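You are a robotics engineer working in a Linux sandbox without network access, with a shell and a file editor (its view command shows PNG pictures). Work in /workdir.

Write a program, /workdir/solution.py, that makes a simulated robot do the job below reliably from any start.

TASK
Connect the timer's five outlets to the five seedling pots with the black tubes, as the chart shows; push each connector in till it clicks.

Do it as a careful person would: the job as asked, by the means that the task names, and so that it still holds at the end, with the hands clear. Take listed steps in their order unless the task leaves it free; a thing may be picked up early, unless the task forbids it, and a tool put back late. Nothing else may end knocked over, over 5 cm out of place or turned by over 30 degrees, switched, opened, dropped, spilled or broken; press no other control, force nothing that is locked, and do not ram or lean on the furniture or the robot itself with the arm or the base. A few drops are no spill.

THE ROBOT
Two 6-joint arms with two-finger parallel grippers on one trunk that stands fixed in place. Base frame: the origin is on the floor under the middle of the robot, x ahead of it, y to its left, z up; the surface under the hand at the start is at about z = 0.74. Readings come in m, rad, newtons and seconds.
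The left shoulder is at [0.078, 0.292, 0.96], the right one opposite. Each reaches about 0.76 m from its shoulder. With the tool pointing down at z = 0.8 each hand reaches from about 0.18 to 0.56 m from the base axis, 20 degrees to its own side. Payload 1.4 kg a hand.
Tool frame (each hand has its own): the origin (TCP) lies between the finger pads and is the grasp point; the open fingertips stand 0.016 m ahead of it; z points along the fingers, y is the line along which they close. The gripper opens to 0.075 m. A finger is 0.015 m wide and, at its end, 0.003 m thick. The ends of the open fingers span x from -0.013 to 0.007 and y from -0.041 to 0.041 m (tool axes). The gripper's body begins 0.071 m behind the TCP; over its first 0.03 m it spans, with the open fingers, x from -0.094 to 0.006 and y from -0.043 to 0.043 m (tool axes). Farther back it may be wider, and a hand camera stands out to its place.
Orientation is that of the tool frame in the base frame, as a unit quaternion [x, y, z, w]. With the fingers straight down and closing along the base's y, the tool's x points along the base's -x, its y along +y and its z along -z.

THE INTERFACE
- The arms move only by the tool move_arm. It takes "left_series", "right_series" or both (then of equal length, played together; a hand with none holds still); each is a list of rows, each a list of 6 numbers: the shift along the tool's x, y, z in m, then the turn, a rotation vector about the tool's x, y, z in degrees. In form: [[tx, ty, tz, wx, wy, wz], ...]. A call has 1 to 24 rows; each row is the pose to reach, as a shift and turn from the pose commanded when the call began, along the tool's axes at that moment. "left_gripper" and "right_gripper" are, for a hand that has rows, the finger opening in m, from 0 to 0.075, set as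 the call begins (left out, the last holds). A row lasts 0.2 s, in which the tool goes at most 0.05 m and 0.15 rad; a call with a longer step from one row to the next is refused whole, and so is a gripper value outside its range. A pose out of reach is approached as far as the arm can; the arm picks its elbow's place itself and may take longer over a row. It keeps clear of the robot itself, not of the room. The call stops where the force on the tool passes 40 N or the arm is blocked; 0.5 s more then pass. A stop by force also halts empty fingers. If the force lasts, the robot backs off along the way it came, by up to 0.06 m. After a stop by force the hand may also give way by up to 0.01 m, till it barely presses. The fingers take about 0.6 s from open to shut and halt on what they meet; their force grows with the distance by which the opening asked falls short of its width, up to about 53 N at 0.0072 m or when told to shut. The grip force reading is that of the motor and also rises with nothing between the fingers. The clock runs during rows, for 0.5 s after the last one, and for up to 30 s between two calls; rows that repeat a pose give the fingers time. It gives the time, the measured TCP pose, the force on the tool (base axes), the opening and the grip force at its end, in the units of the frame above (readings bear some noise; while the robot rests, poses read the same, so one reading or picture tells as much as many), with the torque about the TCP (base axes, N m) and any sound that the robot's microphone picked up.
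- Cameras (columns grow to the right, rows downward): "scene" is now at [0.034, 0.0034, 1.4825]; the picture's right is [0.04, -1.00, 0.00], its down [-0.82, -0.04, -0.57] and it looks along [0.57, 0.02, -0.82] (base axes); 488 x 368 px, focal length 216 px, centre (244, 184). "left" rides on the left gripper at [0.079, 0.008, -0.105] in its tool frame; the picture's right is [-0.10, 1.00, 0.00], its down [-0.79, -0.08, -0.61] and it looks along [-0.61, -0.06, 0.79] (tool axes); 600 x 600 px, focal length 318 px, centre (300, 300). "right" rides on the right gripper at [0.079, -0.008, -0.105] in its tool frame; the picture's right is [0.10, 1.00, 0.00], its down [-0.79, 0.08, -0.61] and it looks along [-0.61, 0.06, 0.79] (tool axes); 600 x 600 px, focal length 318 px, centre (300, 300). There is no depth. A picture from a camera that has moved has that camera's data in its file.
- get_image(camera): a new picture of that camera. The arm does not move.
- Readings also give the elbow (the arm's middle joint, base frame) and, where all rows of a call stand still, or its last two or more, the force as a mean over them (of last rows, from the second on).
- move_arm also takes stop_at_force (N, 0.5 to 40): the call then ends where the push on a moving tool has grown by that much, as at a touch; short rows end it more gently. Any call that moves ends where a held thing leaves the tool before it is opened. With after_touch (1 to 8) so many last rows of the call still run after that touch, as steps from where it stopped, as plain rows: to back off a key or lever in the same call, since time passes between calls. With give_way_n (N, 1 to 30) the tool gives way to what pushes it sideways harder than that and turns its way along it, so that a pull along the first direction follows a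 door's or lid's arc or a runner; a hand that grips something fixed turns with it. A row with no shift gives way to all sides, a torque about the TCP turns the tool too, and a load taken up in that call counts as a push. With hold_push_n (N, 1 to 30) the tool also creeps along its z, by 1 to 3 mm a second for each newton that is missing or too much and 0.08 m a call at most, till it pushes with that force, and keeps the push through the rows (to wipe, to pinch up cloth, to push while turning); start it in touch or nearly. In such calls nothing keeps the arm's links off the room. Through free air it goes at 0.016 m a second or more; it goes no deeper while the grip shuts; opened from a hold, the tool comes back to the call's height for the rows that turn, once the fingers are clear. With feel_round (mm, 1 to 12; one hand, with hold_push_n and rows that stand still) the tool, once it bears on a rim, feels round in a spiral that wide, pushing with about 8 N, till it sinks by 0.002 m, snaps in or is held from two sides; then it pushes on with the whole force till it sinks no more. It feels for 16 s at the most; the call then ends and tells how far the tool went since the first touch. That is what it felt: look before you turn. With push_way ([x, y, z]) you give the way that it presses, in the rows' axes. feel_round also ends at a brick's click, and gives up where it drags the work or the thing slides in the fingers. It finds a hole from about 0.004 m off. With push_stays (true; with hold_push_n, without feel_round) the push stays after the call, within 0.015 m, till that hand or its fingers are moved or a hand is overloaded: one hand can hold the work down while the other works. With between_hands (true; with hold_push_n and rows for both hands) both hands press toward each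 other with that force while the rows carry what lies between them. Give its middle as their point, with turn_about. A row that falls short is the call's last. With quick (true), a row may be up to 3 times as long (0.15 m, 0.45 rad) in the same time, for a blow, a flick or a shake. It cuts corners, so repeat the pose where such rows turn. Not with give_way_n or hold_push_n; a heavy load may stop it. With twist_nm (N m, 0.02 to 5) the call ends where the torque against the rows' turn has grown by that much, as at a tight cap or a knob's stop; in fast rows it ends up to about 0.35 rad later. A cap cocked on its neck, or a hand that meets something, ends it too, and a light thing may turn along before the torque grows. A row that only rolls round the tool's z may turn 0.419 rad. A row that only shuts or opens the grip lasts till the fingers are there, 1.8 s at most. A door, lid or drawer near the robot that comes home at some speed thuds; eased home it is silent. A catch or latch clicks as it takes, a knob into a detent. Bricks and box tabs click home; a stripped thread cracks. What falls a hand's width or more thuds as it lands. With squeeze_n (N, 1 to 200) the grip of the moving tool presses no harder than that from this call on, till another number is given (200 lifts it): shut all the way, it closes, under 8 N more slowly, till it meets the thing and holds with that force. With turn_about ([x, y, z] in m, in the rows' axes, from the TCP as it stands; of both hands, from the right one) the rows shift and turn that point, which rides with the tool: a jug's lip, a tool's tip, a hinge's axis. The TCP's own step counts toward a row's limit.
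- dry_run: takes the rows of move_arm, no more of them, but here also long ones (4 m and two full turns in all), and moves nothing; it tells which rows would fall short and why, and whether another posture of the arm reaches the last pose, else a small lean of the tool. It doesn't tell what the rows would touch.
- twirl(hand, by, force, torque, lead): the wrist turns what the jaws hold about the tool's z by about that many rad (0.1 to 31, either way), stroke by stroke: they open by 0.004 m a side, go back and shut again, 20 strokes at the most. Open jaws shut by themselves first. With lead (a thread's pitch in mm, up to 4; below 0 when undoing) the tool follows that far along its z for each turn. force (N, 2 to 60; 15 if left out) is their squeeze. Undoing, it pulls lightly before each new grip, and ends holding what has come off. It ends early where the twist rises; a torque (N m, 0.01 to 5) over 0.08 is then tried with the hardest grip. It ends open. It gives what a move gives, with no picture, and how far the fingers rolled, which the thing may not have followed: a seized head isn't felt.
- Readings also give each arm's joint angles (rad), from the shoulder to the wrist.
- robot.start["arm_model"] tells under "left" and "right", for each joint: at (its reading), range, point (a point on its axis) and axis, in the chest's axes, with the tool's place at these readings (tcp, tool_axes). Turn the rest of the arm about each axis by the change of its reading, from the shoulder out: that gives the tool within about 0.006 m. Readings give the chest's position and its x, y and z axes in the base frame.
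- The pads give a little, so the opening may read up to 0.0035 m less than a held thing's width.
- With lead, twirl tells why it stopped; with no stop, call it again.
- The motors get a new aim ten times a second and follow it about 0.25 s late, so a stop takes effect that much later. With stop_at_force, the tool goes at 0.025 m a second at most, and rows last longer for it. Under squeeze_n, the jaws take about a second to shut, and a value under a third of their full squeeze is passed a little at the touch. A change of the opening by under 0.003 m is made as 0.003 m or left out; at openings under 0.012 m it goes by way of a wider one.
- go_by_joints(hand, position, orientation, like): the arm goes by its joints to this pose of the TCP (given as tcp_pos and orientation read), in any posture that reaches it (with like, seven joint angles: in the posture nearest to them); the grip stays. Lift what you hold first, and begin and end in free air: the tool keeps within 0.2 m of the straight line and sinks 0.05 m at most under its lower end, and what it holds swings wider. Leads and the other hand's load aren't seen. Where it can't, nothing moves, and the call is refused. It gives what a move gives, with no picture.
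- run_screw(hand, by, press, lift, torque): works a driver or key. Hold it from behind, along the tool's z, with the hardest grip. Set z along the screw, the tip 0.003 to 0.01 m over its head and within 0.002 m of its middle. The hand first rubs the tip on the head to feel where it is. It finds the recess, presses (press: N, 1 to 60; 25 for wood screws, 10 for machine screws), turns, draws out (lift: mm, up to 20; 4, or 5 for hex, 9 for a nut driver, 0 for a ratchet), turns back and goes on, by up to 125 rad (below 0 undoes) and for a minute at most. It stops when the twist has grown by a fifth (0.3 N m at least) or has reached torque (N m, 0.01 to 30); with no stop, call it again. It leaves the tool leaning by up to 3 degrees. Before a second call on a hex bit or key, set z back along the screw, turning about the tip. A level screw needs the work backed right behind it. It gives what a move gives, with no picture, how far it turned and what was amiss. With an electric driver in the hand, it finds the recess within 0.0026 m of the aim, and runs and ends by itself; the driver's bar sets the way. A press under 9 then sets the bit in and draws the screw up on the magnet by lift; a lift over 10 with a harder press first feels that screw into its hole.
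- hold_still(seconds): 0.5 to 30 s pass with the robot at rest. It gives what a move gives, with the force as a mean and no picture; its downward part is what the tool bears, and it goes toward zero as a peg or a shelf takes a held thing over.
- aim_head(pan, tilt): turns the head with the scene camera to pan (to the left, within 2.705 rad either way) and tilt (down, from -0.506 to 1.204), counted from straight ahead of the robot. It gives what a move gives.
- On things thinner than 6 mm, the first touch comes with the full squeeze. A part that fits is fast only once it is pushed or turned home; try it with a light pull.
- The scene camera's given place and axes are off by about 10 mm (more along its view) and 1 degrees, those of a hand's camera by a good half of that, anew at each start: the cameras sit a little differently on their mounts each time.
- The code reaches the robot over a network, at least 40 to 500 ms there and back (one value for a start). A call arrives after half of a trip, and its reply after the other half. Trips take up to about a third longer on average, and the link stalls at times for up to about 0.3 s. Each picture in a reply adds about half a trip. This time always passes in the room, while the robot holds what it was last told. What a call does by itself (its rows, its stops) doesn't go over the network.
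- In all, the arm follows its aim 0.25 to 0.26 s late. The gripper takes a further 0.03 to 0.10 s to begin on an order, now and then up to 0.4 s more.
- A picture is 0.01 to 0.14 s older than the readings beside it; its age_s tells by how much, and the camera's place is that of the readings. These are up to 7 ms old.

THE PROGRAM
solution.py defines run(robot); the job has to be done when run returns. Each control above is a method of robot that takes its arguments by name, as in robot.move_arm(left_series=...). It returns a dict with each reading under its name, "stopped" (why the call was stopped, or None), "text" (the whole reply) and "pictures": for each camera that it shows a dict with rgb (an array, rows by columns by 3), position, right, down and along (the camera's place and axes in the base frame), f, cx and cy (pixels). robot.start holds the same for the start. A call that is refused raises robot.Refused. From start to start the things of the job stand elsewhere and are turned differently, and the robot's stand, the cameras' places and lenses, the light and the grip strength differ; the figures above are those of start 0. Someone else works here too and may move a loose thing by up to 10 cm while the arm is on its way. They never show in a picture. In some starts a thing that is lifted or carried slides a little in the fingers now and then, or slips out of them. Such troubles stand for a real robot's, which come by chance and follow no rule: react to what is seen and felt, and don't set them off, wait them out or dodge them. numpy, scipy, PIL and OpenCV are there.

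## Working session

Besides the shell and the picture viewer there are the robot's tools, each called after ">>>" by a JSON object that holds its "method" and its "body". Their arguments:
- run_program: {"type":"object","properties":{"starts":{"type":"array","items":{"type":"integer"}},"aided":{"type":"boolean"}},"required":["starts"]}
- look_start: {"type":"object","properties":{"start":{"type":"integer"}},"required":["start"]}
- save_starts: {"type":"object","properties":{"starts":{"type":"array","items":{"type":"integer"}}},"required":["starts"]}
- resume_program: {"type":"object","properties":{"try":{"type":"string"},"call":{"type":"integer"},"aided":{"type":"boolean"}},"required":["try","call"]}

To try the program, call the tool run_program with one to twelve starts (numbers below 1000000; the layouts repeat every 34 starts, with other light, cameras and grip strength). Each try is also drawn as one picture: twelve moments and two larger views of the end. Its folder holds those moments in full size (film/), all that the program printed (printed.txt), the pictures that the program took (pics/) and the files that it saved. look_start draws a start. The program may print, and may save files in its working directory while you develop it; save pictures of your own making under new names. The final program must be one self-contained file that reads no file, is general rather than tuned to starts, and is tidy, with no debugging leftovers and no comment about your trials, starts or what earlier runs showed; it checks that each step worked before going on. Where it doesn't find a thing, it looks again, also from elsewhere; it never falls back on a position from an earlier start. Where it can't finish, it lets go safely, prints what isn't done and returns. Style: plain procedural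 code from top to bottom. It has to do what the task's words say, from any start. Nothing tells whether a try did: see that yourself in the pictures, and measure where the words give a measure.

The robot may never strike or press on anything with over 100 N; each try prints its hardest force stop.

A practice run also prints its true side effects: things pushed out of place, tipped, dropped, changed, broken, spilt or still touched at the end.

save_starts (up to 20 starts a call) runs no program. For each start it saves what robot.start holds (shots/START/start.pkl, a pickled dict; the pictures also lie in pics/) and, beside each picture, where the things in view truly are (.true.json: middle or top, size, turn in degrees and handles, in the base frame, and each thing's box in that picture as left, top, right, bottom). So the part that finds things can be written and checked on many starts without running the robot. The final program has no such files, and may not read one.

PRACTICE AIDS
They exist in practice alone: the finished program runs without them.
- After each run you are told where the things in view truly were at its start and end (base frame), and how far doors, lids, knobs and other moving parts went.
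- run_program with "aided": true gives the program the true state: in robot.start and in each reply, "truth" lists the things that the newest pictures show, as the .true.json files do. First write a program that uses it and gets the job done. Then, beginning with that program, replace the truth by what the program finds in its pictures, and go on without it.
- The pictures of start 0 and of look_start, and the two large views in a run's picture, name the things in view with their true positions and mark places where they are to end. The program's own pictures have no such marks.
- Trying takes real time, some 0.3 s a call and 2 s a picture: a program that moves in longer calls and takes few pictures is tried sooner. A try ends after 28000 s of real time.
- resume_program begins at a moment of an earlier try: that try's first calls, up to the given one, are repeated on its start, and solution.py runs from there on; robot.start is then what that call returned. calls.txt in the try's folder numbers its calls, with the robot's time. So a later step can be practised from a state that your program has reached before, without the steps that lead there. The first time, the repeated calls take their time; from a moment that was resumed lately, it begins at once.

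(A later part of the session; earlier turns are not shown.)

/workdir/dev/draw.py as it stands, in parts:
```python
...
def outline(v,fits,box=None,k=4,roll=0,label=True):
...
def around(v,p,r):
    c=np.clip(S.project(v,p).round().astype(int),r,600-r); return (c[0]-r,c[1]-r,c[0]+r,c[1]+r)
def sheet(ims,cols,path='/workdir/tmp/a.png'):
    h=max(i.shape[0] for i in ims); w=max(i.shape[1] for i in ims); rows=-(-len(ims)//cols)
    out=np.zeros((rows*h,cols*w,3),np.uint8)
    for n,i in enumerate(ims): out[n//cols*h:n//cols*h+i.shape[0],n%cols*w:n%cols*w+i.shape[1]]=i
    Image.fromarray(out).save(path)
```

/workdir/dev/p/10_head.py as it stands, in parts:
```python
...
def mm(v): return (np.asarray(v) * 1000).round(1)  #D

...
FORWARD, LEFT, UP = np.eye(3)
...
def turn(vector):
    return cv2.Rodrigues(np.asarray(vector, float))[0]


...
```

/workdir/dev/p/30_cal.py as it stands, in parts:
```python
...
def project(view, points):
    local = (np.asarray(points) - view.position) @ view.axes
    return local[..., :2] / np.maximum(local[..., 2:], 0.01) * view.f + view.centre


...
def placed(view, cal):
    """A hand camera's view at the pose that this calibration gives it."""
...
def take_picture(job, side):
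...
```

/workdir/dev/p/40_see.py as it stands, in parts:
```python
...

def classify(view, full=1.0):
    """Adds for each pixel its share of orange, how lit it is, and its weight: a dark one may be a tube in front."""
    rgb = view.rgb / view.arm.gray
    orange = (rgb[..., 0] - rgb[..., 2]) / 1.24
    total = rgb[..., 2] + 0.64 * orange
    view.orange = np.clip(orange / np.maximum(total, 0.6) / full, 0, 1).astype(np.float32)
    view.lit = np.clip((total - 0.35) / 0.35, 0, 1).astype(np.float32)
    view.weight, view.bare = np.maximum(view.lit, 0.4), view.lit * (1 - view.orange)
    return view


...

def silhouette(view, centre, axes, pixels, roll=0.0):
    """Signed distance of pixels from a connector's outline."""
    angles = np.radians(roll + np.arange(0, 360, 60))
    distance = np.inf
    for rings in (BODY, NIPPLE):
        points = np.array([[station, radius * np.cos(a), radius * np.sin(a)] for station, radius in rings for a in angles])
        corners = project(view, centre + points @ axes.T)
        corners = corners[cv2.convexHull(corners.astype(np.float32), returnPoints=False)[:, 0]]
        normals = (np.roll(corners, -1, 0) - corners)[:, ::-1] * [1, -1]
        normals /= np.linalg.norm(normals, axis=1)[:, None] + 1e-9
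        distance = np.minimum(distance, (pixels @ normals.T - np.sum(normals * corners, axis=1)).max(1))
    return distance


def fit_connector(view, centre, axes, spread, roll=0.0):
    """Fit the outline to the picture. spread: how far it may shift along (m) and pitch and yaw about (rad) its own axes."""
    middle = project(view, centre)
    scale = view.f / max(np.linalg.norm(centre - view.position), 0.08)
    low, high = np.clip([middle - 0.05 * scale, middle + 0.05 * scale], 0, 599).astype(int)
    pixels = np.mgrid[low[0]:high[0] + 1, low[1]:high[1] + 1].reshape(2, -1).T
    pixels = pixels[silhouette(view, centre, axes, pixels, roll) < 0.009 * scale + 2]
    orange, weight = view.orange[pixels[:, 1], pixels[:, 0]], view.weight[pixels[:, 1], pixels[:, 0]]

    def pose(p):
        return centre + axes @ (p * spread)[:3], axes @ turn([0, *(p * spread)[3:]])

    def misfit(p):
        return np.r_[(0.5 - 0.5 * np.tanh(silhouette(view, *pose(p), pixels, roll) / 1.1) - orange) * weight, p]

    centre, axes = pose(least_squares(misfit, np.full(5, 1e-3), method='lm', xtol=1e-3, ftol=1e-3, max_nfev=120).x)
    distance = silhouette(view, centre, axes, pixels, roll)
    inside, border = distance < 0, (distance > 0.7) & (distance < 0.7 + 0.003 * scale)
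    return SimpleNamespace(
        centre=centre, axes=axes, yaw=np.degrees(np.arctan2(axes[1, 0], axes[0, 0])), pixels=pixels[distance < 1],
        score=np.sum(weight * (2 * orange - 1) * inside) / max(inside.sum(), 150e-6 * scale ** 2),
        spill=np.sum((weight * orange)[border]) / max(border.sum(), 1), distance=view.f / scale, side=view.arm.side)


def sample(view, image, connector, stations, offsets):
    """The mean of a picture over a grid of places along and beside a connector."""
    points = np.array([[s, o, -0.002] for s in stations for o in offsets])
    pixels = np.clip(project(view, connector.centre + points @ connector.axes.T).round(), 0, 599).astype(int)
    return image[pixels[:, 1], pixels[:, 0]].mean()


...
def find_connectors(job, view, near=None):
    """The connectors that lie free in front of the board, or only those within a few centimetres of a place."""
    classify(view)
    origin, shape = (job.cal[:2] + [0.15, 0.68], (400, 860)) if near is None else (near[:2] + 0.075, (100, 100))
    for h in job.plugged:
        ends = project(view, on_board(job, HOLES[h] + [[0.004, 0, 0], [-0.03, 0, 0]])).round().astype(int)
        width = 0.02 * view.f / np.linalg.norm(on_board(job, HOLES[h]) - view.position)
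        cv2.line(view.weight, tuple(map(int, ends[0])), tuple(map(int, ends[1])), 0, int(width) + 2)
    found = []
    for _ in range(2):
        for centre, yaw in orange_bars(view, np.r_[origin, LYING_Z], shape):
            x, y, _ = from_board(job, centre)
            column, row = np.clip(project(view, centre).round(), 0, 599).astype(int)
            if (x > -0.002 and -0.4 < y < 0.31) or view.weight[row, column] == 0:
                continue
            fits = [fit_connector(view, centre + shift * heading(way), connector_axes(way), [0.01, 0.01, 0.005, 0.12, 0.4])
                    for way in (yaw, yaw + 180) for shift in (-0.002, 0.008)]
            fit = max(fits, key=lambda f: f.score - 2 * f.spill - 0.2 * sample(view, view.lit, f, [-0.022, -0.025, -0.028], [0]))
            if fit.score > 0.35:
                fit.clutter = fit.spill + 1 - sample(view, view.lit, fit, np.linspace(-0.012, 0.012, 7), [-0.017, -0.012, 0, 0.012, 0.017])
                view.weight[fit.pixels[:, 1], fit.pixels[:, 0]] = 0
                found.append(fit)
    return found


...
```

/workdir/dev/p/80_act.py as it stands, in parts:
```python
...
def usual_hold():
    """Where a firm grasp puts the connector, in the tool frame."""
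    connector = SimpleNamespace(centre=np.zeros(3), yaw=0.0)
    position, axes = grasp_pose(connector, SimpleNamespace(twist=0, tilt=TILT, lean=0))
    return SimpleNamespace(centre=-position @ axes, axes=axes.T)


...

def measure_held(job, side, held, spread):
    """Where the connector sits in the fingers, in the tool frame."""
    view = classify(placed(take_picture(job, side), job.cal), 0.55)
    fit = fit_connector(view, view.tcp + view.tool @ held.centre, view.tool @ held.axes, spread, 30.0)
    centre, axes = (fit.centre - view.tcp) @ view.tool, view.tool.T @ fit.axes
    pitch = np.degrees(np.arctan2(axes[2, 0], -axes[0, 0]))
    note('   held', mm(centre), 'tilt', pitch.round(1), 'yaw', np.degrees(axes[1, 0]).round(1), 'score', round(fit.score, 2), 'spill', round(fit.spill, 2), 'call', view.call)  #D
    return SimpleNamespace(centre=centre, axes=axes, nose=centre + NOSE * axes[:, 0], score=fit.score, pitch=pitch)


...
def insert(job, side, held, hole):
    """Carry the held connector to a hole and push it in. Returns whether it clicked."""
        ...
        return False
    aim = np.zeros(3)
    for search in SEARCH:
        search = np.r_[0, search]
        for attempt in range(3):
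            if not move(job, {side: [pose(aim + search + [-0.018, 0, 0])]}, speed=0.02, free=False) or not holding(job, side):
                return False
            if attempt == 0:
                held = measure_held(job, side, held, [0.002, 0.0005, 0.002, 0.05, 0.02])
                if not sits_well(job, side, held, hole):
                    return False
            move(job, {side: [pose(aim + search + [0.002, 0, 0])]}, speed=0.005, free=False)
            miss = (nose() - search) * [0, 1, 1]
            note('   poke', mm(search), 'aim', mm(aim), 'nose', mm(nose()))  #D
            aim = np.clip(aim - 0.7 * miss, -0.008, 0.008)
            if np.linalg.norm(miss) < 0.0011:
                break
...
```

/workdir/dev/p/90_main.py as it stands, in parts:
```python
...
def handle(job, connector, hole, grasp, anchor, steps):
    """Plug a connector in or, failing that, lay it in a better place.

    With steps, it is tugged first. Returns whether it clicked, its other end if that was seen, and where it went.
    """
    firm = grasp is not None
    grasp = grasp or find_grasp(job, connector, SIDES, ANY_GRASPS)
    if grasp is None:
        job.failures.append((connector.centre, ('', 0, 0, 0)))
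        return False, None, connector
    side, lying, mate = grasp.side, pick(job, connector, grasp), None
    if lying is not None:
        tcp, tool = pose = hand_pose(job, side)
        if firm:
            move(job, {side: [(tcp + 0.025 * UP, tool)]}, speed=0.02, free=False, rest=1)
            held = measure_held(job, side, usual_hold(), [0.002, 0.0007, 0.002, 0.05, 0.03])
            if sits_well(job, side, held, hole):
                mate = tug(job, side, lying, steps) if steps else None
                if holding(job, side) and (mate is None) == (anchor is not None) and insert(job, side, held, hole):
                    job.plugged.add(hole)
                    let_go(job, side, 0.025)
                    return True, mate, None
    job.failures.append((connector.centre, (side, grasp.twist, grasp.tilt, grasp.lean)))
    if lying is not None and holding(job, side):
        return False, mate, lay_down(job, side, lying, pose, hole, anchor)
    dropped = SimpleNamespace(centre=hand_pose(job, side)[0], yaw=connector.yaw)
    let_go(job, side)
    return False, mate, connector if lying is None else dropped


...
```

```bash
cd /workdir; cat > dev/lg.sh <<'E'
#!/bin/bash
# usage: lg.sh rundir
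grep -v -E "^   (moved|holes|absorbed|tips)" /workdir/runs/$1/log.txt | sed -e 's/np.float64//g; s/array//g; s/namespace//g; s/  */ /g' | cut -c1-${2:-230}
E
chmod +x dev/lg.sh; dev/lg.sh 016_start0 330
```

```text
board score 0.6466743 0.53 0.07999999999999996
SURVEY 10 plugged set() ['(-166 215 3 y90 c0.25)', '(-125 -185 0 y-88 c0.06)', '(-121 320 1 y92 c0.09)', '(-150 222 1 y101 c0.10)', '(-172 -293 -0 y-89 c0.09)', '(-211 173 0 y91 c0.07)', '(-96 -280 0 y-85 c0.06)', '(-60 245 0 y96 c0.09)', '(-209 -335 -1 y-88 c0.05)', '(-24 -260 -0 y-84 c0.08)']
PICK (-96 -280 0 y-85 c0.06) {'side': 'right', 'twist': 15, 'tilt': 36.0, 'lean': 0, 'opening': 0.028999999999999998, 'cost': (0.2)}
 hover ('(-94 -281 -2 y-85 c0.11)', ([ 1.4, -1. , -2. ]), (0.55))
 grip 0.0126 at [1. 2.1 1. ]
 held [-0.5 0.5 14.3] tilt 41.1 yaw -0.2 score 0.15 spill 0.05 call 34
 lay down at (-120 -330 -0 y-85 c0.00)
SURVEY 10 plugged set() ['(-165 214 1 y91 c0.07)', '(-126 -186 1 y-87 c0.17)', '(-122 321 1 y92 c0.08)', '(-119 -330 -0 y-81 c0.06)', '(-141 176 1 y96 c0.21)', '(-211 173 0 y91 c0.07)', '(-209 -335 -0 y-88 c0.06)', '(-173 -293 0 y-89 c0.11)', '(-60 245 0 y96 c0.09)', '(-24 -261 -0 y-85 c0.06)']
PICK (-119 -330 -0 y-81 c0.06) {'side': 'right', 'twist': 0, 'tilt': 36.0, 'lean': 0, 'opening': 0.026, 'cost': (-0.3)}
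 hover ('(-117 -331 -2 y-81 c0.04)', ([ 2.1, -0.6, -1.3]), (0.52))
 grip 0.0126 at [-0.1 -1.6 -0.8]
 held [-0.9 0.5 13.3] tilt 38.4 yaw 0.1 score 0.45 spill 0.05 call 46
 lay down at (-160 -360 -0 y-81 c0.00)
SURVEY 10 plugged set() ['(-165 214 0 y91 c0.07)', '(-125 -186 1 y-84 c0.07)', '(-121 320 1 y91 c0.09)', '(-138 148 3 y95 c0.26)', '(-172 -293 0 y-89 c0.27)', '(-161 -358 -1 y-88 c0.09)', '(-211 173 -0 y91 c0.07)', '(-210 -335 -1 y-88 c0.05)', '(-60 245 0 y96 c0.08)', '(-24 -260 0 y-83 c0.04)']
PICK (-60 245 0 y96 c0.08) {'side': 'left', 'twist': 0, 'tilt': 36.0, 'lean': 0, 'opening': 0.026, 'cost': (-0.3)}
 hover ('(-57 246 -1 y94 c0.04)', ([ 2.4, 0.5, -1.9]), (0.59))
 grip 0.0126 at [ 3. -2. 1.3]
 held [-0.8 -0.8 13.2] tilt 38.6 yaw 0.1 score 0.41 spill 0.05 call 58
 lay down at (-80 300 -0 y94 c0.00)
SURVEY 10 plugged set() ['(-165 215 0 y91 c0.07)', '(-125 -186 1 y-84 c0.07)', '(-138 148 3 y94 c0.27)', '(-121 320 1 y91 c0.09)', '(-161 -358 -1 y-88 c0.10)', '(-211 173 -0 y91 c0.06)', '(-172 -293 -0 y-89 c0.24)', '(-78 303 1 y93 c0.08)', '(-209 -335 -0 y-88 c0.05)', '(-28 -202 -1 y-83 c0.07)']
PICK (-125 -186 1 y-84 c0.07) {'side': 'right', 'twist': 15, 'tilt': 36.0, 'lean': 0, 'opening': 0.028999999999999998, 'cost': (0.2)}
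 hover ('(-124 -186 -1 y-82 c0.05)', ([ 0.6, 0.4, -2.2]), (0.61))
 grip 0.0126 at [-2.4 2.9 -0.2]
 held [-2.4 0.2 13.9] tilt 41.0 yaw -0.2 score 0.1 spill 0.04 call 70
 lay down at (-80 -210 -0 y-82 c0.00)
SURVEY 10 plugged set() ['(-165 215 0 y91 c0.08)', '(-138 139 2 y99 c0.30)', '(-121 298 1 y88 c0.09)', '(-172 -293 0 y-89 c0.13)', '(-77 303 1 y93 c0.08)', '(-210 173 -1 y91 c0.06)', '(-163 -363 -0 y-99 c0.11)', '(-77 -204 0 y-70 c0.06)', '(-210 -335 -0 y-88 c0.06)', '(-29 -202 -0 y-82 c0.04)']
PICK (-77 -204 0 y-70 c0.06) {'side': 'right', 'twist': 0, 'tilt': 36.0, 'lean': 0, 'opening': 0.026, 'cost': (-0.3)}
 hover ('(-75 -204 -1 y-70 c0.06)', ([ 1.5, -0.3, -1.6]), (0.56))
 grip 0.0126 at [-1.3 2.3 0.9]
 held [-2.7 0.6 12.8] tilt 39.0 yaw -0.5 score 0.2 spill 0.05 call 82
 lay down at (-80 -270 -0 y-70 c0.00)
SURVEY 10 plugged set() ['(-165 215 0 y90 c0.08)', '(-124 238 1 y92 c0.09)', '(-137 134 1 y102 c0.21)', '(-172 -293 0 y-89 c0.10)', '(-82 -266 0 y-74 c0.06)', '(-210 173 -0 y91 c0.06)', '(-163 -366 0 y-101 c0.11)', '(-210 -335 -0 y-88 c0.05)', '(-77 303 1 y94 c0.09)', '(-29 -203 0 y-87 c0.05)']
PICK (-77 303 1 y94 c0.09) {'side': 'left', 'twist': 0, 'tilt': 36.0, 'lean': 0, 'opening': 0.026, 'cost': (-0.3)}
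 hover ('(-79 306 -2 y94 c0.09)', ([-1.8, 3.2, -3. ]), (0.64))
 grip 0.0126 at [1.5 2.8 0.8]
 held [-0.6 -0.7 13.5] tilt 38.7 yaw 0.6 score 0.47 spill 0.06 call 94
 lay down at (-120 330 -0 y94 c0.00)
SURVEY 10 plugged set() ['(-124 238 2 y92 c0.24)', '(-165 215 0 y91 c0.07)', '(-123 327 1 y96 c0.09)', '(-138 134 2 y102 c0.19)', '(-172 -293 0 y-89 c0.11)', '(-82 -266 0 y-74 c0.06)', '(-210 173 -0 y91 c0.07)', '(-163 -366 -0 y-101 c0.11)', '(-209 -335 -1 y-88 c0.06)', '(-31 -172 -0 y-81 c0.05)']
PICK (-31 -172 -0 y-81 c0.05) {'side': 'right', 'twist': 15, 'tilt': 36.0, 'lean': 10, 'opening': 0.027999999999999997, 'cost': (1.2)}
 hover ('(-30 -172 -0 y-80 c0.19)', ([ 0.5, -0.3, 0.2]), (0.72))
 grip 0.0123 at [0.8 1.3 1.5]
 held [ 1.7 0.7 14.9] tilt 37.8 yaw -2.1 score 0.36 spill 0.08 call 106
 lay down at (-80 -150 -0 y-80 c0.00)
SURVEY 10 plugged set() ['(-165 215 1 y90 c0.08)', '(-124 238 2 y90 c0.26)', '(-125 351 1 y101 c0.09)', '(-138 135 2 y102 c0.18)', '(-211 173 0 y91 c0.07)', '(-164 -366 0 y-101 c0.10)', '(-172 -293 0 y-89 c0.12)', '(-82 -266 0 y-75 c0.06)', '(-210 -335 -0 y-88 c0.05)', '(-81 -152 0 y-77 c0.06)']
PICK (-81 -152 0 y-77 c0.06) {'side': 'right', 'twist': 15, 'tilt': 36.0, 'lean': 0, 'opening': 0.028999999999999998, 'cost': (0.2)}
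 hover ('(-80 -151 -1 y-75 c0.23)', ([ 1. , 0.3, -1.1]), (0.6))
 grip 0.0126 at [-0.8 1.4 -0.4]
 held [-3. -0.4 13.9] tilt 39.3 yaw -0.4 score 0.16 spill 0.05 call 118
 lay down at (-160 -150 -1 y-75 c0.00)
SURVEY 10 plugged set() ['(-125 238 3 y93 c0.22)', '(-171 -166 1 y-87 c0.11)', '(-165 211 0 y91 c0.07)', '(-117 333 1 y95 c0.09)', '(-138 135 3 y102 c0.37)', '(-172 -296 0 y-85 c0.10)', '(-210 -335 -0 y-89 c0.05)', '(-164 -366 -0 y-101 c0.11)', '(-82 -266 0 y-75 c0.06)', '(-210 173 -1 y91 c0.06)']
PICK (-164 -366 -0 y-101 c0.11) {'side': 'right', 'twist': 15, 'tilt': 36.0, 'lean': 0, 'opening': 0.028999999999999998, 'cost': (0.2)}
 hover ('(-161 -368 -1 y-102 c0.05)', ([ 2.4, -2.1, -1. ]), (0.56))
 grip 0.0126 at [-2.4 2.3 -0.8]
 held [-2.2 0.3 13.6] tilt 39.1 yaw -0.7 score 0.48 spill 0.05 call 130
 lay down at (-120 -330 -1 y-102 c0.00)
SURVEY 10 plugged set() ['(-125 238 3 y90 c0.15)', '(-170 -166 1 y-87 c0.09)', '(-165 211 0 y91 c0.08)', '(-117 335 1 y94 c0.09)', '(-116 -340 -0 y-82 c0.07)', '(-172 -296 -0 y-85 c0.09)', '(-209 -335 -1 y-88 c0.05)', '(-211 173 -0 y91 c0.06)', '(-82 -266 -0 y-75 c0.06)', '(-149 158 0 y109 c0.22)']
PICK (-117 335 1 y94 c0.09) {'side': 'left', 'twist': 0, 'tilt': 36.0, 'lean': 0, 'opening': 0.026, 'cost': (-0.3)}
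 hover ('(-119 340 -2 y94 c0.19)', ([-1.8, 5.6, -3. ]), (0.61))
 grip 0.0126 at [0.8 1.5 1.1]
 held [ 0. -0.8 13.1] tilt 38.5 yaw 0.5 score 0.43 spill 0.06 call 142
 lay down at (-160 360 -1 y94 c0.00)
SURVEY 10 plugged set() ['(-165 211 1 y91 c0.09)', '(-159 353 0 y95 c0.08)', '(-125 238 1 y93 c0.08)', '(-168 -152 -0 y-97 c0.21)', '(-116 -340 -0 y-82 c0.05)', '(-172 -296 -0 y-85 c0.09)', '(-210 173 -1 y91 c0.06)', '(-209 -335 -0 y-88 c0.06)', '(-82 -266 -0 y-75 c0.06)', '(-149 159 1 y110 c0.45)']
PICK (-125 238 1 y93 c0.08) {'side': 'left', 'twist': 0, 'tilt': 36.0, 'lean': 0, 'opening': 0.026, 'cost': (-0.3)}
 hover ('(-122 239 -2 y92 c0.20)', ([ 2.6, 0.8, -2.7]), (0.56))
 grip 0.0126 at [ 0.5 -2.5 0.1]
 held [-1.4 -0.7 13.2] tilt 38.3 yaw -0.4 score 0.4 spill 0.05 call 154
 lay down at (-200 240 -1 y92 c0.00)
SURVEY 10 plugged set() ['(-165 211 0 y91 c0.10)', '(-159 353 1 y96 c0.08)', '(-169 -152 1 y-98 c0.21)', '(-117 -343 0 y-88 c0.06)', '(-211 173 1 y91 c0.28)', '(-203 244 -0 y94 c0.07)', '(-86 -247 0 y-80 c0.05)', '(-172 -296 -0 y-85 c0.09)', '(-210 -335 -0 y-88 c0.06)', '(-149 158 -0 y110 c0.45)']
PICK (-172 -296 -0 y-85 c0.09) {'side': 'right', 'twist': 15, 'tilt': 36.0, 'lean': 0, 'opening': 0.028999999999999998, 'cost': (0.2)}
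 hover ('(-170 -296 -2 y-85 c0.07)', ([ 1.9, -0.3, -1.5]), (0.58))
 grip 0.0123 at [-0.9 2.7 -1. ]
 held [-2.5 0.2 13.4] tilt 39.2 yaw -0.9 score 0.26 spill 0.04 call 166
 lay down at (-160 -360 -1 y-85 c0.00)
SURVEY 10 plugged set() ['(-160 353 1 y96 c0.08)', '(-169 -152 1 y-97 c0.18)', '(-168 144 1 y88 c0.13)', '(-117 -343 0 y-88 c0.06)', '(-203 244 -0 y96 c0.07)', '(-211 173 1 y91 c0.28)', '(-86 -247 -0 y-80 c0.06)', '(-149 158 1 y110 c0.28)', '(-156 -362 -0 y-74 c0.05)', '(-209 -335 -1 y-88 c0.05)']
```

```bash
cd /workdir; dev/lg.sh 016_start23 | grep -v SURVEY | grep -B6 -A4 " call [0-9]* t" | head -40; cat > tmp/t9.py <<'E'
import sys,re; sys.path.insert(0,'/workdir/dev')
from draw import *
def load(d,call):
    v,cal,cov,r=pickle.load(open('/workdir/runs/%s/view%04d.pkl'%(d,call),'rb')); v.rgb=v.rgb.astype(np.float32); return S.placed(v,cal),cal,cov,r
if __name__=='__main__':
  ims=[]
  for d in ('016_start0','016_start2','016_start23'):
    calls=[int(x) for x in re.findall(r'held .* call (\d+)',open('runs/%s/log.txt'%d).read())]
    for c in calls[:4]:
        v,cal,cov,r=load(d,c); h=S.usual_hold(); S.classify(v,0.55)
        f=S.fit_connector(v,v.tcp+v.tool@h.centre,v.tool@h.axes,[0.002, 0.0007, 0.002, 0.05, 0.03],30.)
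        ims.append(outline(v,[f],around(v,f.centre,36),5,30))
  sheet(ims,4)
E
python3 tmp/t9.py
```

```text
 hover ('(-102 -271 -2 y-67 c0.26)', ([ 2.6, -3.5, -5.2]), (0.62))
 grip 0.0118 at [ 1.2 -0.4 1.6]
 held [-1.5 1.7 11. ] tilt 36.9 yaw 4.9 score 0.24 spill 0.06 call 130
 lay down at (-80 -210 -1 y-67 c0.00)
PICK (-32 -291 -0 y-58 c0.12) {'side': 'right', 'twist': 0, 'tilt': 36.0, 'lean': 10, 'opening': 0.024999999999999998, 'cost': (0.7)}
 hover ('(-30 -291 -1 y-60 c0.22)', ([ 1.3, -0.8, -0.7]), (0.7))
 call 139 t 289.4 ['stopped in row 8 (right hand): the force on the tool passed its limit at 40 N (the readings are from after the stop); the commanded pose is now the measured one']
 grip 0.0122 at [ 1. -0.7 2.3]
 held [ 1.8 0. 15.5] tilt 38.0 yaw -2.4 score 0.34 spill 0.07 call 142
 lay down at (-80 -330 -1 y-60 c0.00)
PICK (-85 -226 -0 y-45 c0.11) {'side': 'right', 'twist': 0, 'tilt': 36.0, 'lean': 0, 'opening': 0.026, 'cost': (-0.3)}
```

View /workdir/tmp/a.png

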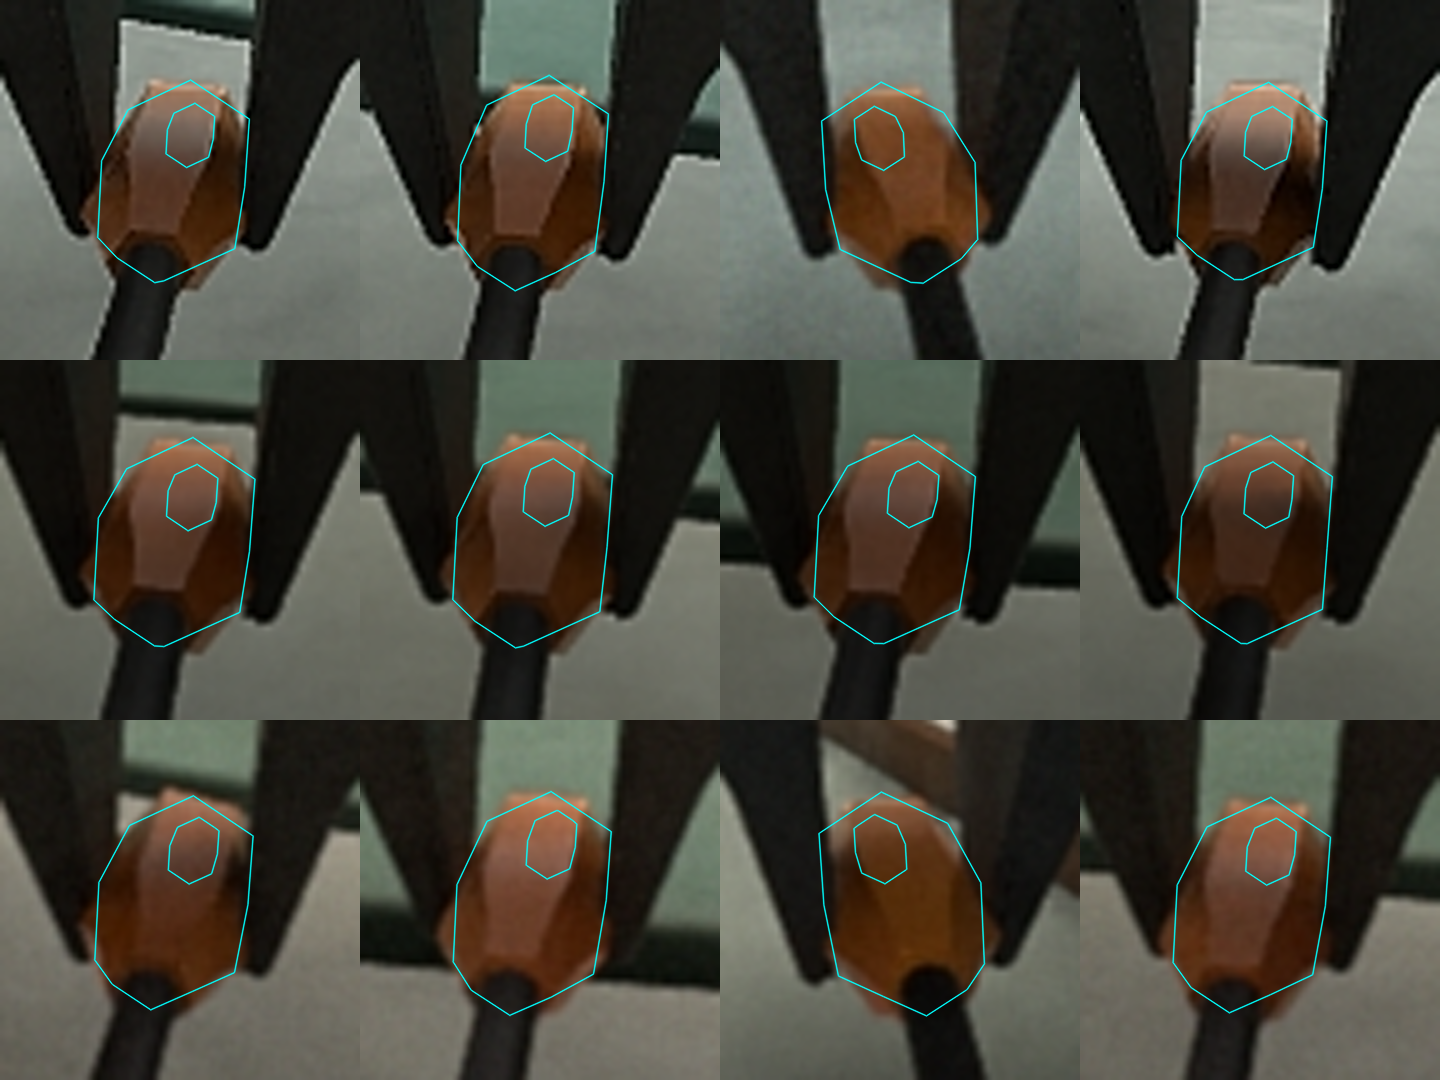

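```bash
cd /workdir; python3 - <<'E'
def sub(p,a,b):
    s=open(p).read(); assert a in s,(p,a); open(p,'w').write(s.replace(a,b))
E='/workdir/dev/p/40_see.py'
sub(E,"def classify(view, full=1.0):","def classify(view, shade=0.6, full=1.0):")
sub(E,"np.maximum(total, 0.6) / full","np.maximum(total, shade) / full")
sub(E,"def silhouette(view, centre, axes, pixels, roll=0.0):","def silhouette(view, centre, axes, pixels):")
sub(E,"np.radians(roll + np.arange(0, 360, 60))","np.radians(np.arange(0, 360, 60))")
sub(E,"def fit_connector(view, centre, axes, spread, roll=0.0):","def fit_connector(view, centre, axes, spread):")
sub(E,"along (m) and pitch and yaw about (rad)","along (m) and turn about (rad)")
s=open(E).read().replace("pixels, roll)","pixels)"); open(E,'w').write(s)
sub(E,"axes @ turn([0, *(p * spread)[3:]])","axes @ turn([0, *(p * spread)[4:]]) @ turn(p[3] * spread[3] * FORWARD)")
sub(E,"np.full(5, 1e-3)","np.full(6, 1e-3)")
sub(E,"[0.01, 0.01, 0.005, 0.12, 0.4]","[0.01, 0.01, 0.005, 0, 0.12, 0.4]")
sub(E,"def sample(view","""def fit_held(view, centre, axes):
    \"\"\"The same for a connector in the hand's own fingers, which is seen from behind, in their shade and past its tube.\"\"\"
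    classify(view, 0.3, 0.6)
    view.weight = np.ones_like(view.lit)
    ends = project(view, centre + np.outer([-0.019, -0.03], axes[:, 0])).round().astype(int)
    cv2.line(view.weight, tuple(map(int, ends[0])), tuple(map(int, ends[1])), 0, 20)
    fits = [fit_connector(view, centre, axes @ turn(roll * FORWARD), [0.002, 0.0007, 0.002, 0.15, 0.04, 0.02]) for roll in (0, 0.52)]
    return min(fits, key=lambda fit: fit.misfit)


def sample(view""")
sub(E,"""    centre, axes = pose(least_squares(misfit, np.full(6, 1e-3), method='lm', xtol=1e-3, ftol=1e-3, max_nfev=120).x)
""","""    best = least_squares(misfit, np.full(6, 1e-3), method='lm', xtol=1e-3, ftol=1e-3, max_nfev=140)
    centre, axes = pose(best.x)
""")
sub(E,"        score=np.sum(","        misfit=best.cost - 0.5 * np.sum((orange * weight) ** 2), score=np.sum(")
A='/workdir/dev/p/80_act.py'
sub(A,"""    view = classify(placed(take_picture(job, side), job.cal), 0.55)
    fit = fit_connector(view, view.tcp + view.tool @ held.centre, view.tool @ held.axes, spread, 30.0)
""","""    view = placed(take_picture(job, side), job.cal)
    fit = fit_held(view, view.tcp + view.tool @ held.centre, view.tool @ held.axes)
""")
sub(A,"def measure_held(job, side, held, spread):","def measure_held(job, side, held):")
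sub(A,", held, [0.002, 0.0005, 0.002, 0.05, 0.02])",", held)")
sub('/workdir/dev/p/90_main.py',", [0.002, 0.0007, 0.002, 0.05, 0.03])",")")
E
cat > tmp/t10.py <<'E'
import sys,re; sys.path.insert(0,'/workdir/dev'); sys.path.insert(0,'/workdir/tmp')
from t9 import *
ims=[]
for d in ('016_start0','016_start2','016_start23'):
    calls=[int(x) for x in re.findall(r'held .* call (\d+)',open('runs/%s/log.txt'%d).read())]
    for k,c in enumerate(calls):
        v,cal,cov,r=load(d,c); h=S.usual_hold()
        f=S.fit_held(v,v.tcp+v.tool@h.centre,v.tool@h.axes)
        ax=v.tool.T@f.axes; ce=(f.centre-v.tcp)@v.tool; nose=ce+0.023*ax[:,0]
        print(d[-4:],v.arm.side[0],v.opening,'nose',S.mm((nose-h.centre)@h.axes),'pitch %.1f yaw %.1f roll %.0f'%(np.degrees(np.arctan2(ax[2,0],-ax[0,0])),np.degrees(ax[1,0]),np.degrees(np.arcsin(ax[1,2]))),'sc %.2f sp %.2f'%(f.score,f.spill))
        if k in (0,2,3,6):
            ims.append(outline(v,[f],around(v,f.centre,30),4)); v.rgb=np.dstack([v.orange*255]*3)*(0.3+0.7*v.weight[...,None]); ims.append(outline(v,[f],around(v,f.centre,30),4))
sheet(ims,6)
E
python3 tmp/t10.py
```

```text
art0 r 0.0126 nose [21.5  0.8 -1.9] pitch 36.9 yaw -0.2 roll -5 sc 0.34 sp 0.08
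art0 r 0.0126 nose [21.3  0.9 -0.3] pitch 35.4 yaw 0.3 roll -4 sc 0.52 sp 0.09
art0 l 0.0126 nose [20.6 -1.3 -0.3] pitch 35.7 yaw -0.3 roll 6 sc 0.58 sp 0.09
art0 r 0.0126 nose [24.7  0.5 -1.3] pitch 37.5 yaw -0.6 roll 0 sc 0.31 sp 0.08
art0 r 0.0126 nose [23.2  0.9  0.8] pitch 35.5 yaw -0.3 roll -4 sc 0.44 sp 0.09
art0 l 0.0126 nose [21.  -0.9 -1. ] pitch 36.7 yaw 0.2 roll 5 sc 0.56 sp 0.09
art0 r 0.012 nose [19.5  0.6 -2.5] pitch 34.3 yaw -1.1 roll 6 sc 0.45 sp 0.21
art0 r 0.0126 nose [25.  -0.4 -0.5] pitch 36.2 yaw -1.5 roll 0 sc 0.42 sp 0.08
art0 r 0.0126 nose [22.9  0.4 -0.3] pitch 36.8 yaw -0.9 roll -3 sc 0.57 sp 0.12
art0 l 0.0126 nose [20.  -1.1 -0.8] pitch 36.2 yaw -0.1 roll 5 sc 0.55 sp 0.10
art0 l 0.0126 nose [21.6 -1.4 -0.1] pitch 35.4 yaw -0.8 roll 2 sc 0.57 sp 0.09
art0 r 0.0123 nose [23.9  0.3 -0.1] pitch 36.0 yaw -1.1 roll -5 sc 0.45 sp 0.08
art2 r 0.0125 nose [21.2  1.  -0.7] pitch 37.3 yaw -0.2 roll -4 sc 0.47 sp 0.11
art2 r 0.0125 nose [20.5  1.8 -0.4] pitch 36.3 yaw 1.0 roll -5 sc 0.42 sp 0.10
art2 r 0.0125 nose [20.9  0.9 -0.4] pitch 36.2 yaw -0.3 roll -2 sc 0.44 sp 0.09
art2 r 0.0125 nose [22.   0.9 -0.9] pitch 37.1 yaw 0.3 roll -3 sc 0.53 sp 0.09
art2 r 0.0125 nose [22.5  0.8 -1.3] pitch 37.4 yaw -0.5 roll -3 sc 0.49 sp 0.09
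art2 r 0.0125 nose [22.5  1.  -1.4] pitch 37.5 yaw 0.6 roll -3 sc 0.33 sp 0.08
art2 l 0.0122 nose [18.  -0.4 -2. ] pitch 34.1 yaw 1.3 roll -1 sc 0.46 sp 0.20
art2 l 0.0125 nose [21.  -1.4 -1.5] pitch 37.4 yaw -0.2 roll 5 sc 0.56 sp 0.09
art2 l 0.0125 nose [21.3 -1.2 -1. ] pitch 36.7 yaw 0.4 roll 5 sc 0.55 sp 0.09
art2 l 0.0125 nose [20.6 -0.9  1.3] pitch 32.7 yaw -0.3 roll 4 sc 0.51 sp 0.20
art2 r 0.0125 nose [21.2  0.6 -0.9] pitch 37.4 yaw -1.1 roll -3 sc 0.46 sp 0.11
rt23 r 0.0122 nose [21.1  0.6 -0.8] pitch 37.6 yaw 0.1 roll -11 sc 0.46 sp 0.12
rt23 r 0.0124 nose [18.8  0.1 -0.8] pitch 36.2 yaw -0.1 roll -5 sc 0.43 sp 0.12
rt23 l 0.0126 nose [22.2 -1.7 -0.5] pitch 35.4 yaw -2.0 roll 4 sc 0.60 sp 0.13
rt23 r 0.0126 nose [20.4  0.5 -0.9] pitch 36.1 yaw 0.2 roll -3 sc 0.43 sp 0.09
rt23 l 0.0124 nose [22.6 -1.6 -1. ] pitch 36.4 yaw -1.0 roll 3 sc 0.58 sp 0.07
rt23 l 0.0124 nose [22.2 -1.9 -1.9] pitch 39.1 yaw -1.2 roll 6 sc 0.59 sp 0.07
rt23 l 0.0124 nose [22.1 -1.9 -2.4] pitch 40.5 yaw -1.0 roll 7 sc 0.59 sp 0.09
rt23 r 0.0124 nose [20.   0.6 -0.9] pitch 36.6 yaw 0.2 roll -2 sc 0.49 sp 0.10
rt23 r 0.0118 nose [20.   2.2  2.3] pitch 33.9 yaw 2.6 roll 2 sc 0.53 sp 0.12
rt23 r 0.0122 nose [19.3 -0.5 -3.1] pitch 35.9 yaw -1.8 roll 1 sc 0.43 sp 0.18
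rt23 r 0.012 nose [20.   1.6  2.2] pitch 30.7 yaw 2.4 roll 2 sc 0.51 sp 0.20
rt23 r 0.0111 nose [18.9  0.5  3.7] pitch 30.6 yaw 0.6 roll -10 sc 0.57 sp 0.14
```

View /workdir/tmp/a.png

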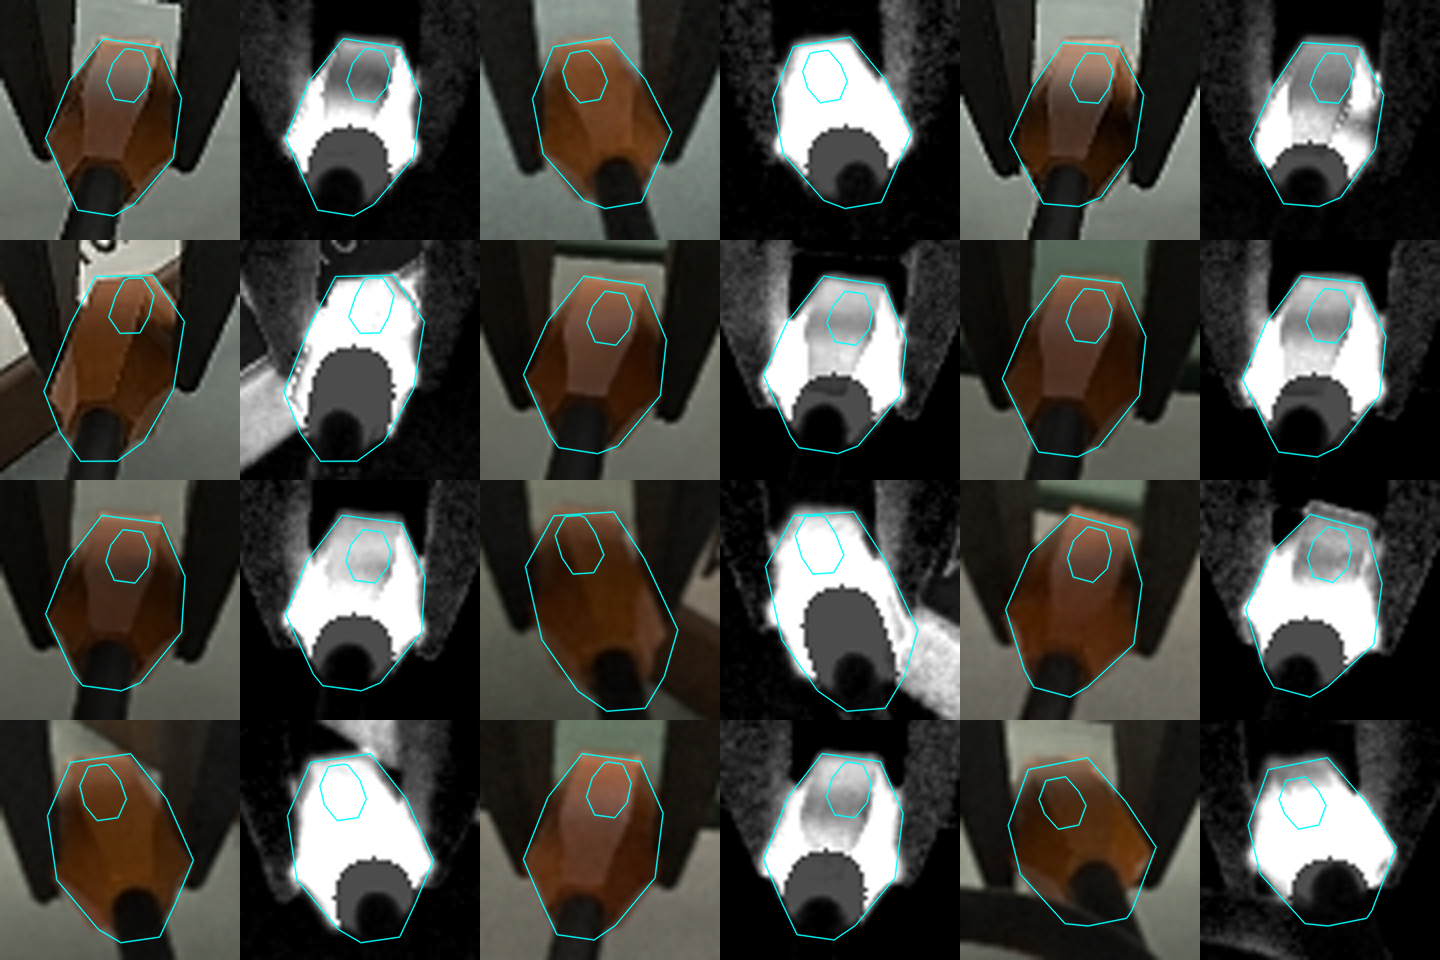

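```bash
cd /workdir; python3 - <<'E'
def sub(p,a,b):
    s=open(p).read(); assert a in s,(p,a); open(p,'w').write(s.replace(a,b))
E='/workdir/dev/p/40_see.py'
sub(E,"def classify(view, shade=0.6, full=1.0):","def classify(view):")
sub(E,"np.maximum(total, shade) / full","np.maximum(total, 0.6)")
sub(E,"""    classify(view, 0.3, 0.6)
    view.weight = np.ones_like(view.lit)
""","""    view.orange, view.weight = np.clip((classify(view).orange - 0.13) / 0.25, 0, 1), np.ones_like(view.lit)
""")
E
python3 tmp/t10.py | awk 'NR%2==1'; grep -A3 -B3 "call 139" runs/016_start23/log.txt | cut -c1-200; python3 - <<'E'
import sys,re; sys.path.insert(0,'/workdir/dev'); sys.path.insert(0,'/workdir/tmp')
from t9 import *
a=np.array(Image.open('/workdir/tmp/a.png'))[:480]
ims=[]
for c in (138,142):
    v,cal,cov,r=load('016_start23',c); ims.append(outline(v,[],(120,60,480,360),2)); print(r['right_wrist_force'])
sheet([a,np.hstack(ims)],1)
E
```

```text
art0 r 0.0126 nose [23.4  0.9 -2.3] pitch 36.2 yaw -0.2 roll -2 sc 0.39 sp 0.00
art0 l 0.0126 nose [22.5 -1.5 -0.6] pitch 35.1 yaw -0.5 roll 5 sc 0.59 sp 0.01
art0 r 0.0126 nose [25.4  0.9  0.7] pitch 34.5 yaw -0.4 roll -1 sc 0.50 sp 0.01
art0 r 0.012 nose [21.4  0.6 -3.2] pitch 34.5 yaw -1.0 roll 11 sc 0.46 sp 0.07
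art0 r 0.0126 nose [25.2  0.6 -0.7] pitch 36.6 yaw -0.7 roll 2 sc 0.66 sp 0.01
art0 l 0.0126 nose [23.7 -1.6 -0.5] pitch 35.0 yaw -1.0 roll -1 sc 0.59 sp 0.01
art2 r 0.0125 nose [23.   1.1 -0.9] pitch 36.1 yaw -0.2 roll -4 sc 0.63 sp 0.02
art2 r 0.0125 nose [22.9  1.  -0.6] pitch 35.2 yaw -0.2 roll -0 sc 0.59 sp 0.01
art2 r 0.0125 nose [24.6  0.8 -1.6] pitch 36.6 yaw -0.8 roll -1 sc 0.61 sp 0.01
art2 l 0.0122 nose [20.6 -0.7 -2.7] pitch 34.6 yaw 0.3 roll -7 sc 0.49 sp 0.07
art2 l 0.0125 nose [23.1 -1.  -1.1] pitch 35.8 yaw 0.8 roll 2 sc 0.53 sp 0.02
art2 r 0.0125 nose [22.9  0.7 -1. ] pitch 36.5 yaw -1.2 roll -2 sc 0.62 sp 0.02
rt23 r 0.0124 nose [20.7  0.3 -1.1] pitch 34.9 yaw 0.2 roll -4 sc 0.57 sp 0.01
rt23 r 0.0126 nose [23.2  0.7 -1.6] pitch 35.4 yaw 0.2 roll -0 sc 0.54 sp 0.01
rt23 l 0.0124 nose [23.6 -2.1 -2.1] pitch 38.7 yaw -1.5 roll 3 sc 0.63 sp 0.01
rt23 r 0.0124 nose [22.2  0.8 -1.4] pitch 35.7 yaw 0.3 roll 1 sc 0.59 sp 0.01
rt23 r 0.0122 nose [20.8 -0.3 -3.4] pitch 35.6 yaw -1.2 roll 7 sc 0.48 sp 0.05
rt23 r 0.0111 nose [22.1  0.8  2.7] pitch 29.4 yaw 0.8 roll -6 sc 0.56 sp 0.04
   holes right call 138 [8, 9] of 4 dots
   absorbed 2 points, rms px 0.07 local [ 0.   1.2 -0.1  0.   0.  -0.2]
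   hover ('(-30 -291 -1 y-60 c0.22)', array([ 1.3, -0.8, -0.7]), np.float64(0.7))
   call 139 t 289.4 ['stopped in row 8 (right hand): the force on the tool passed its limit at 40 N (the readings are from after the stop); the commanded pose is now the measured one']
   grip 0.0122 at [ 1.  -0.7  2.3]
   held [ 1.8  0.  15.5] tilt 38.0 yaw -2.4 score 0.34 spill 0.07 call 142
   lay down at (-80 -330 -1 y-60 c0.00)
[1.5, -0.3, 2.1]
[0.6, -0.9, -1.8]
```

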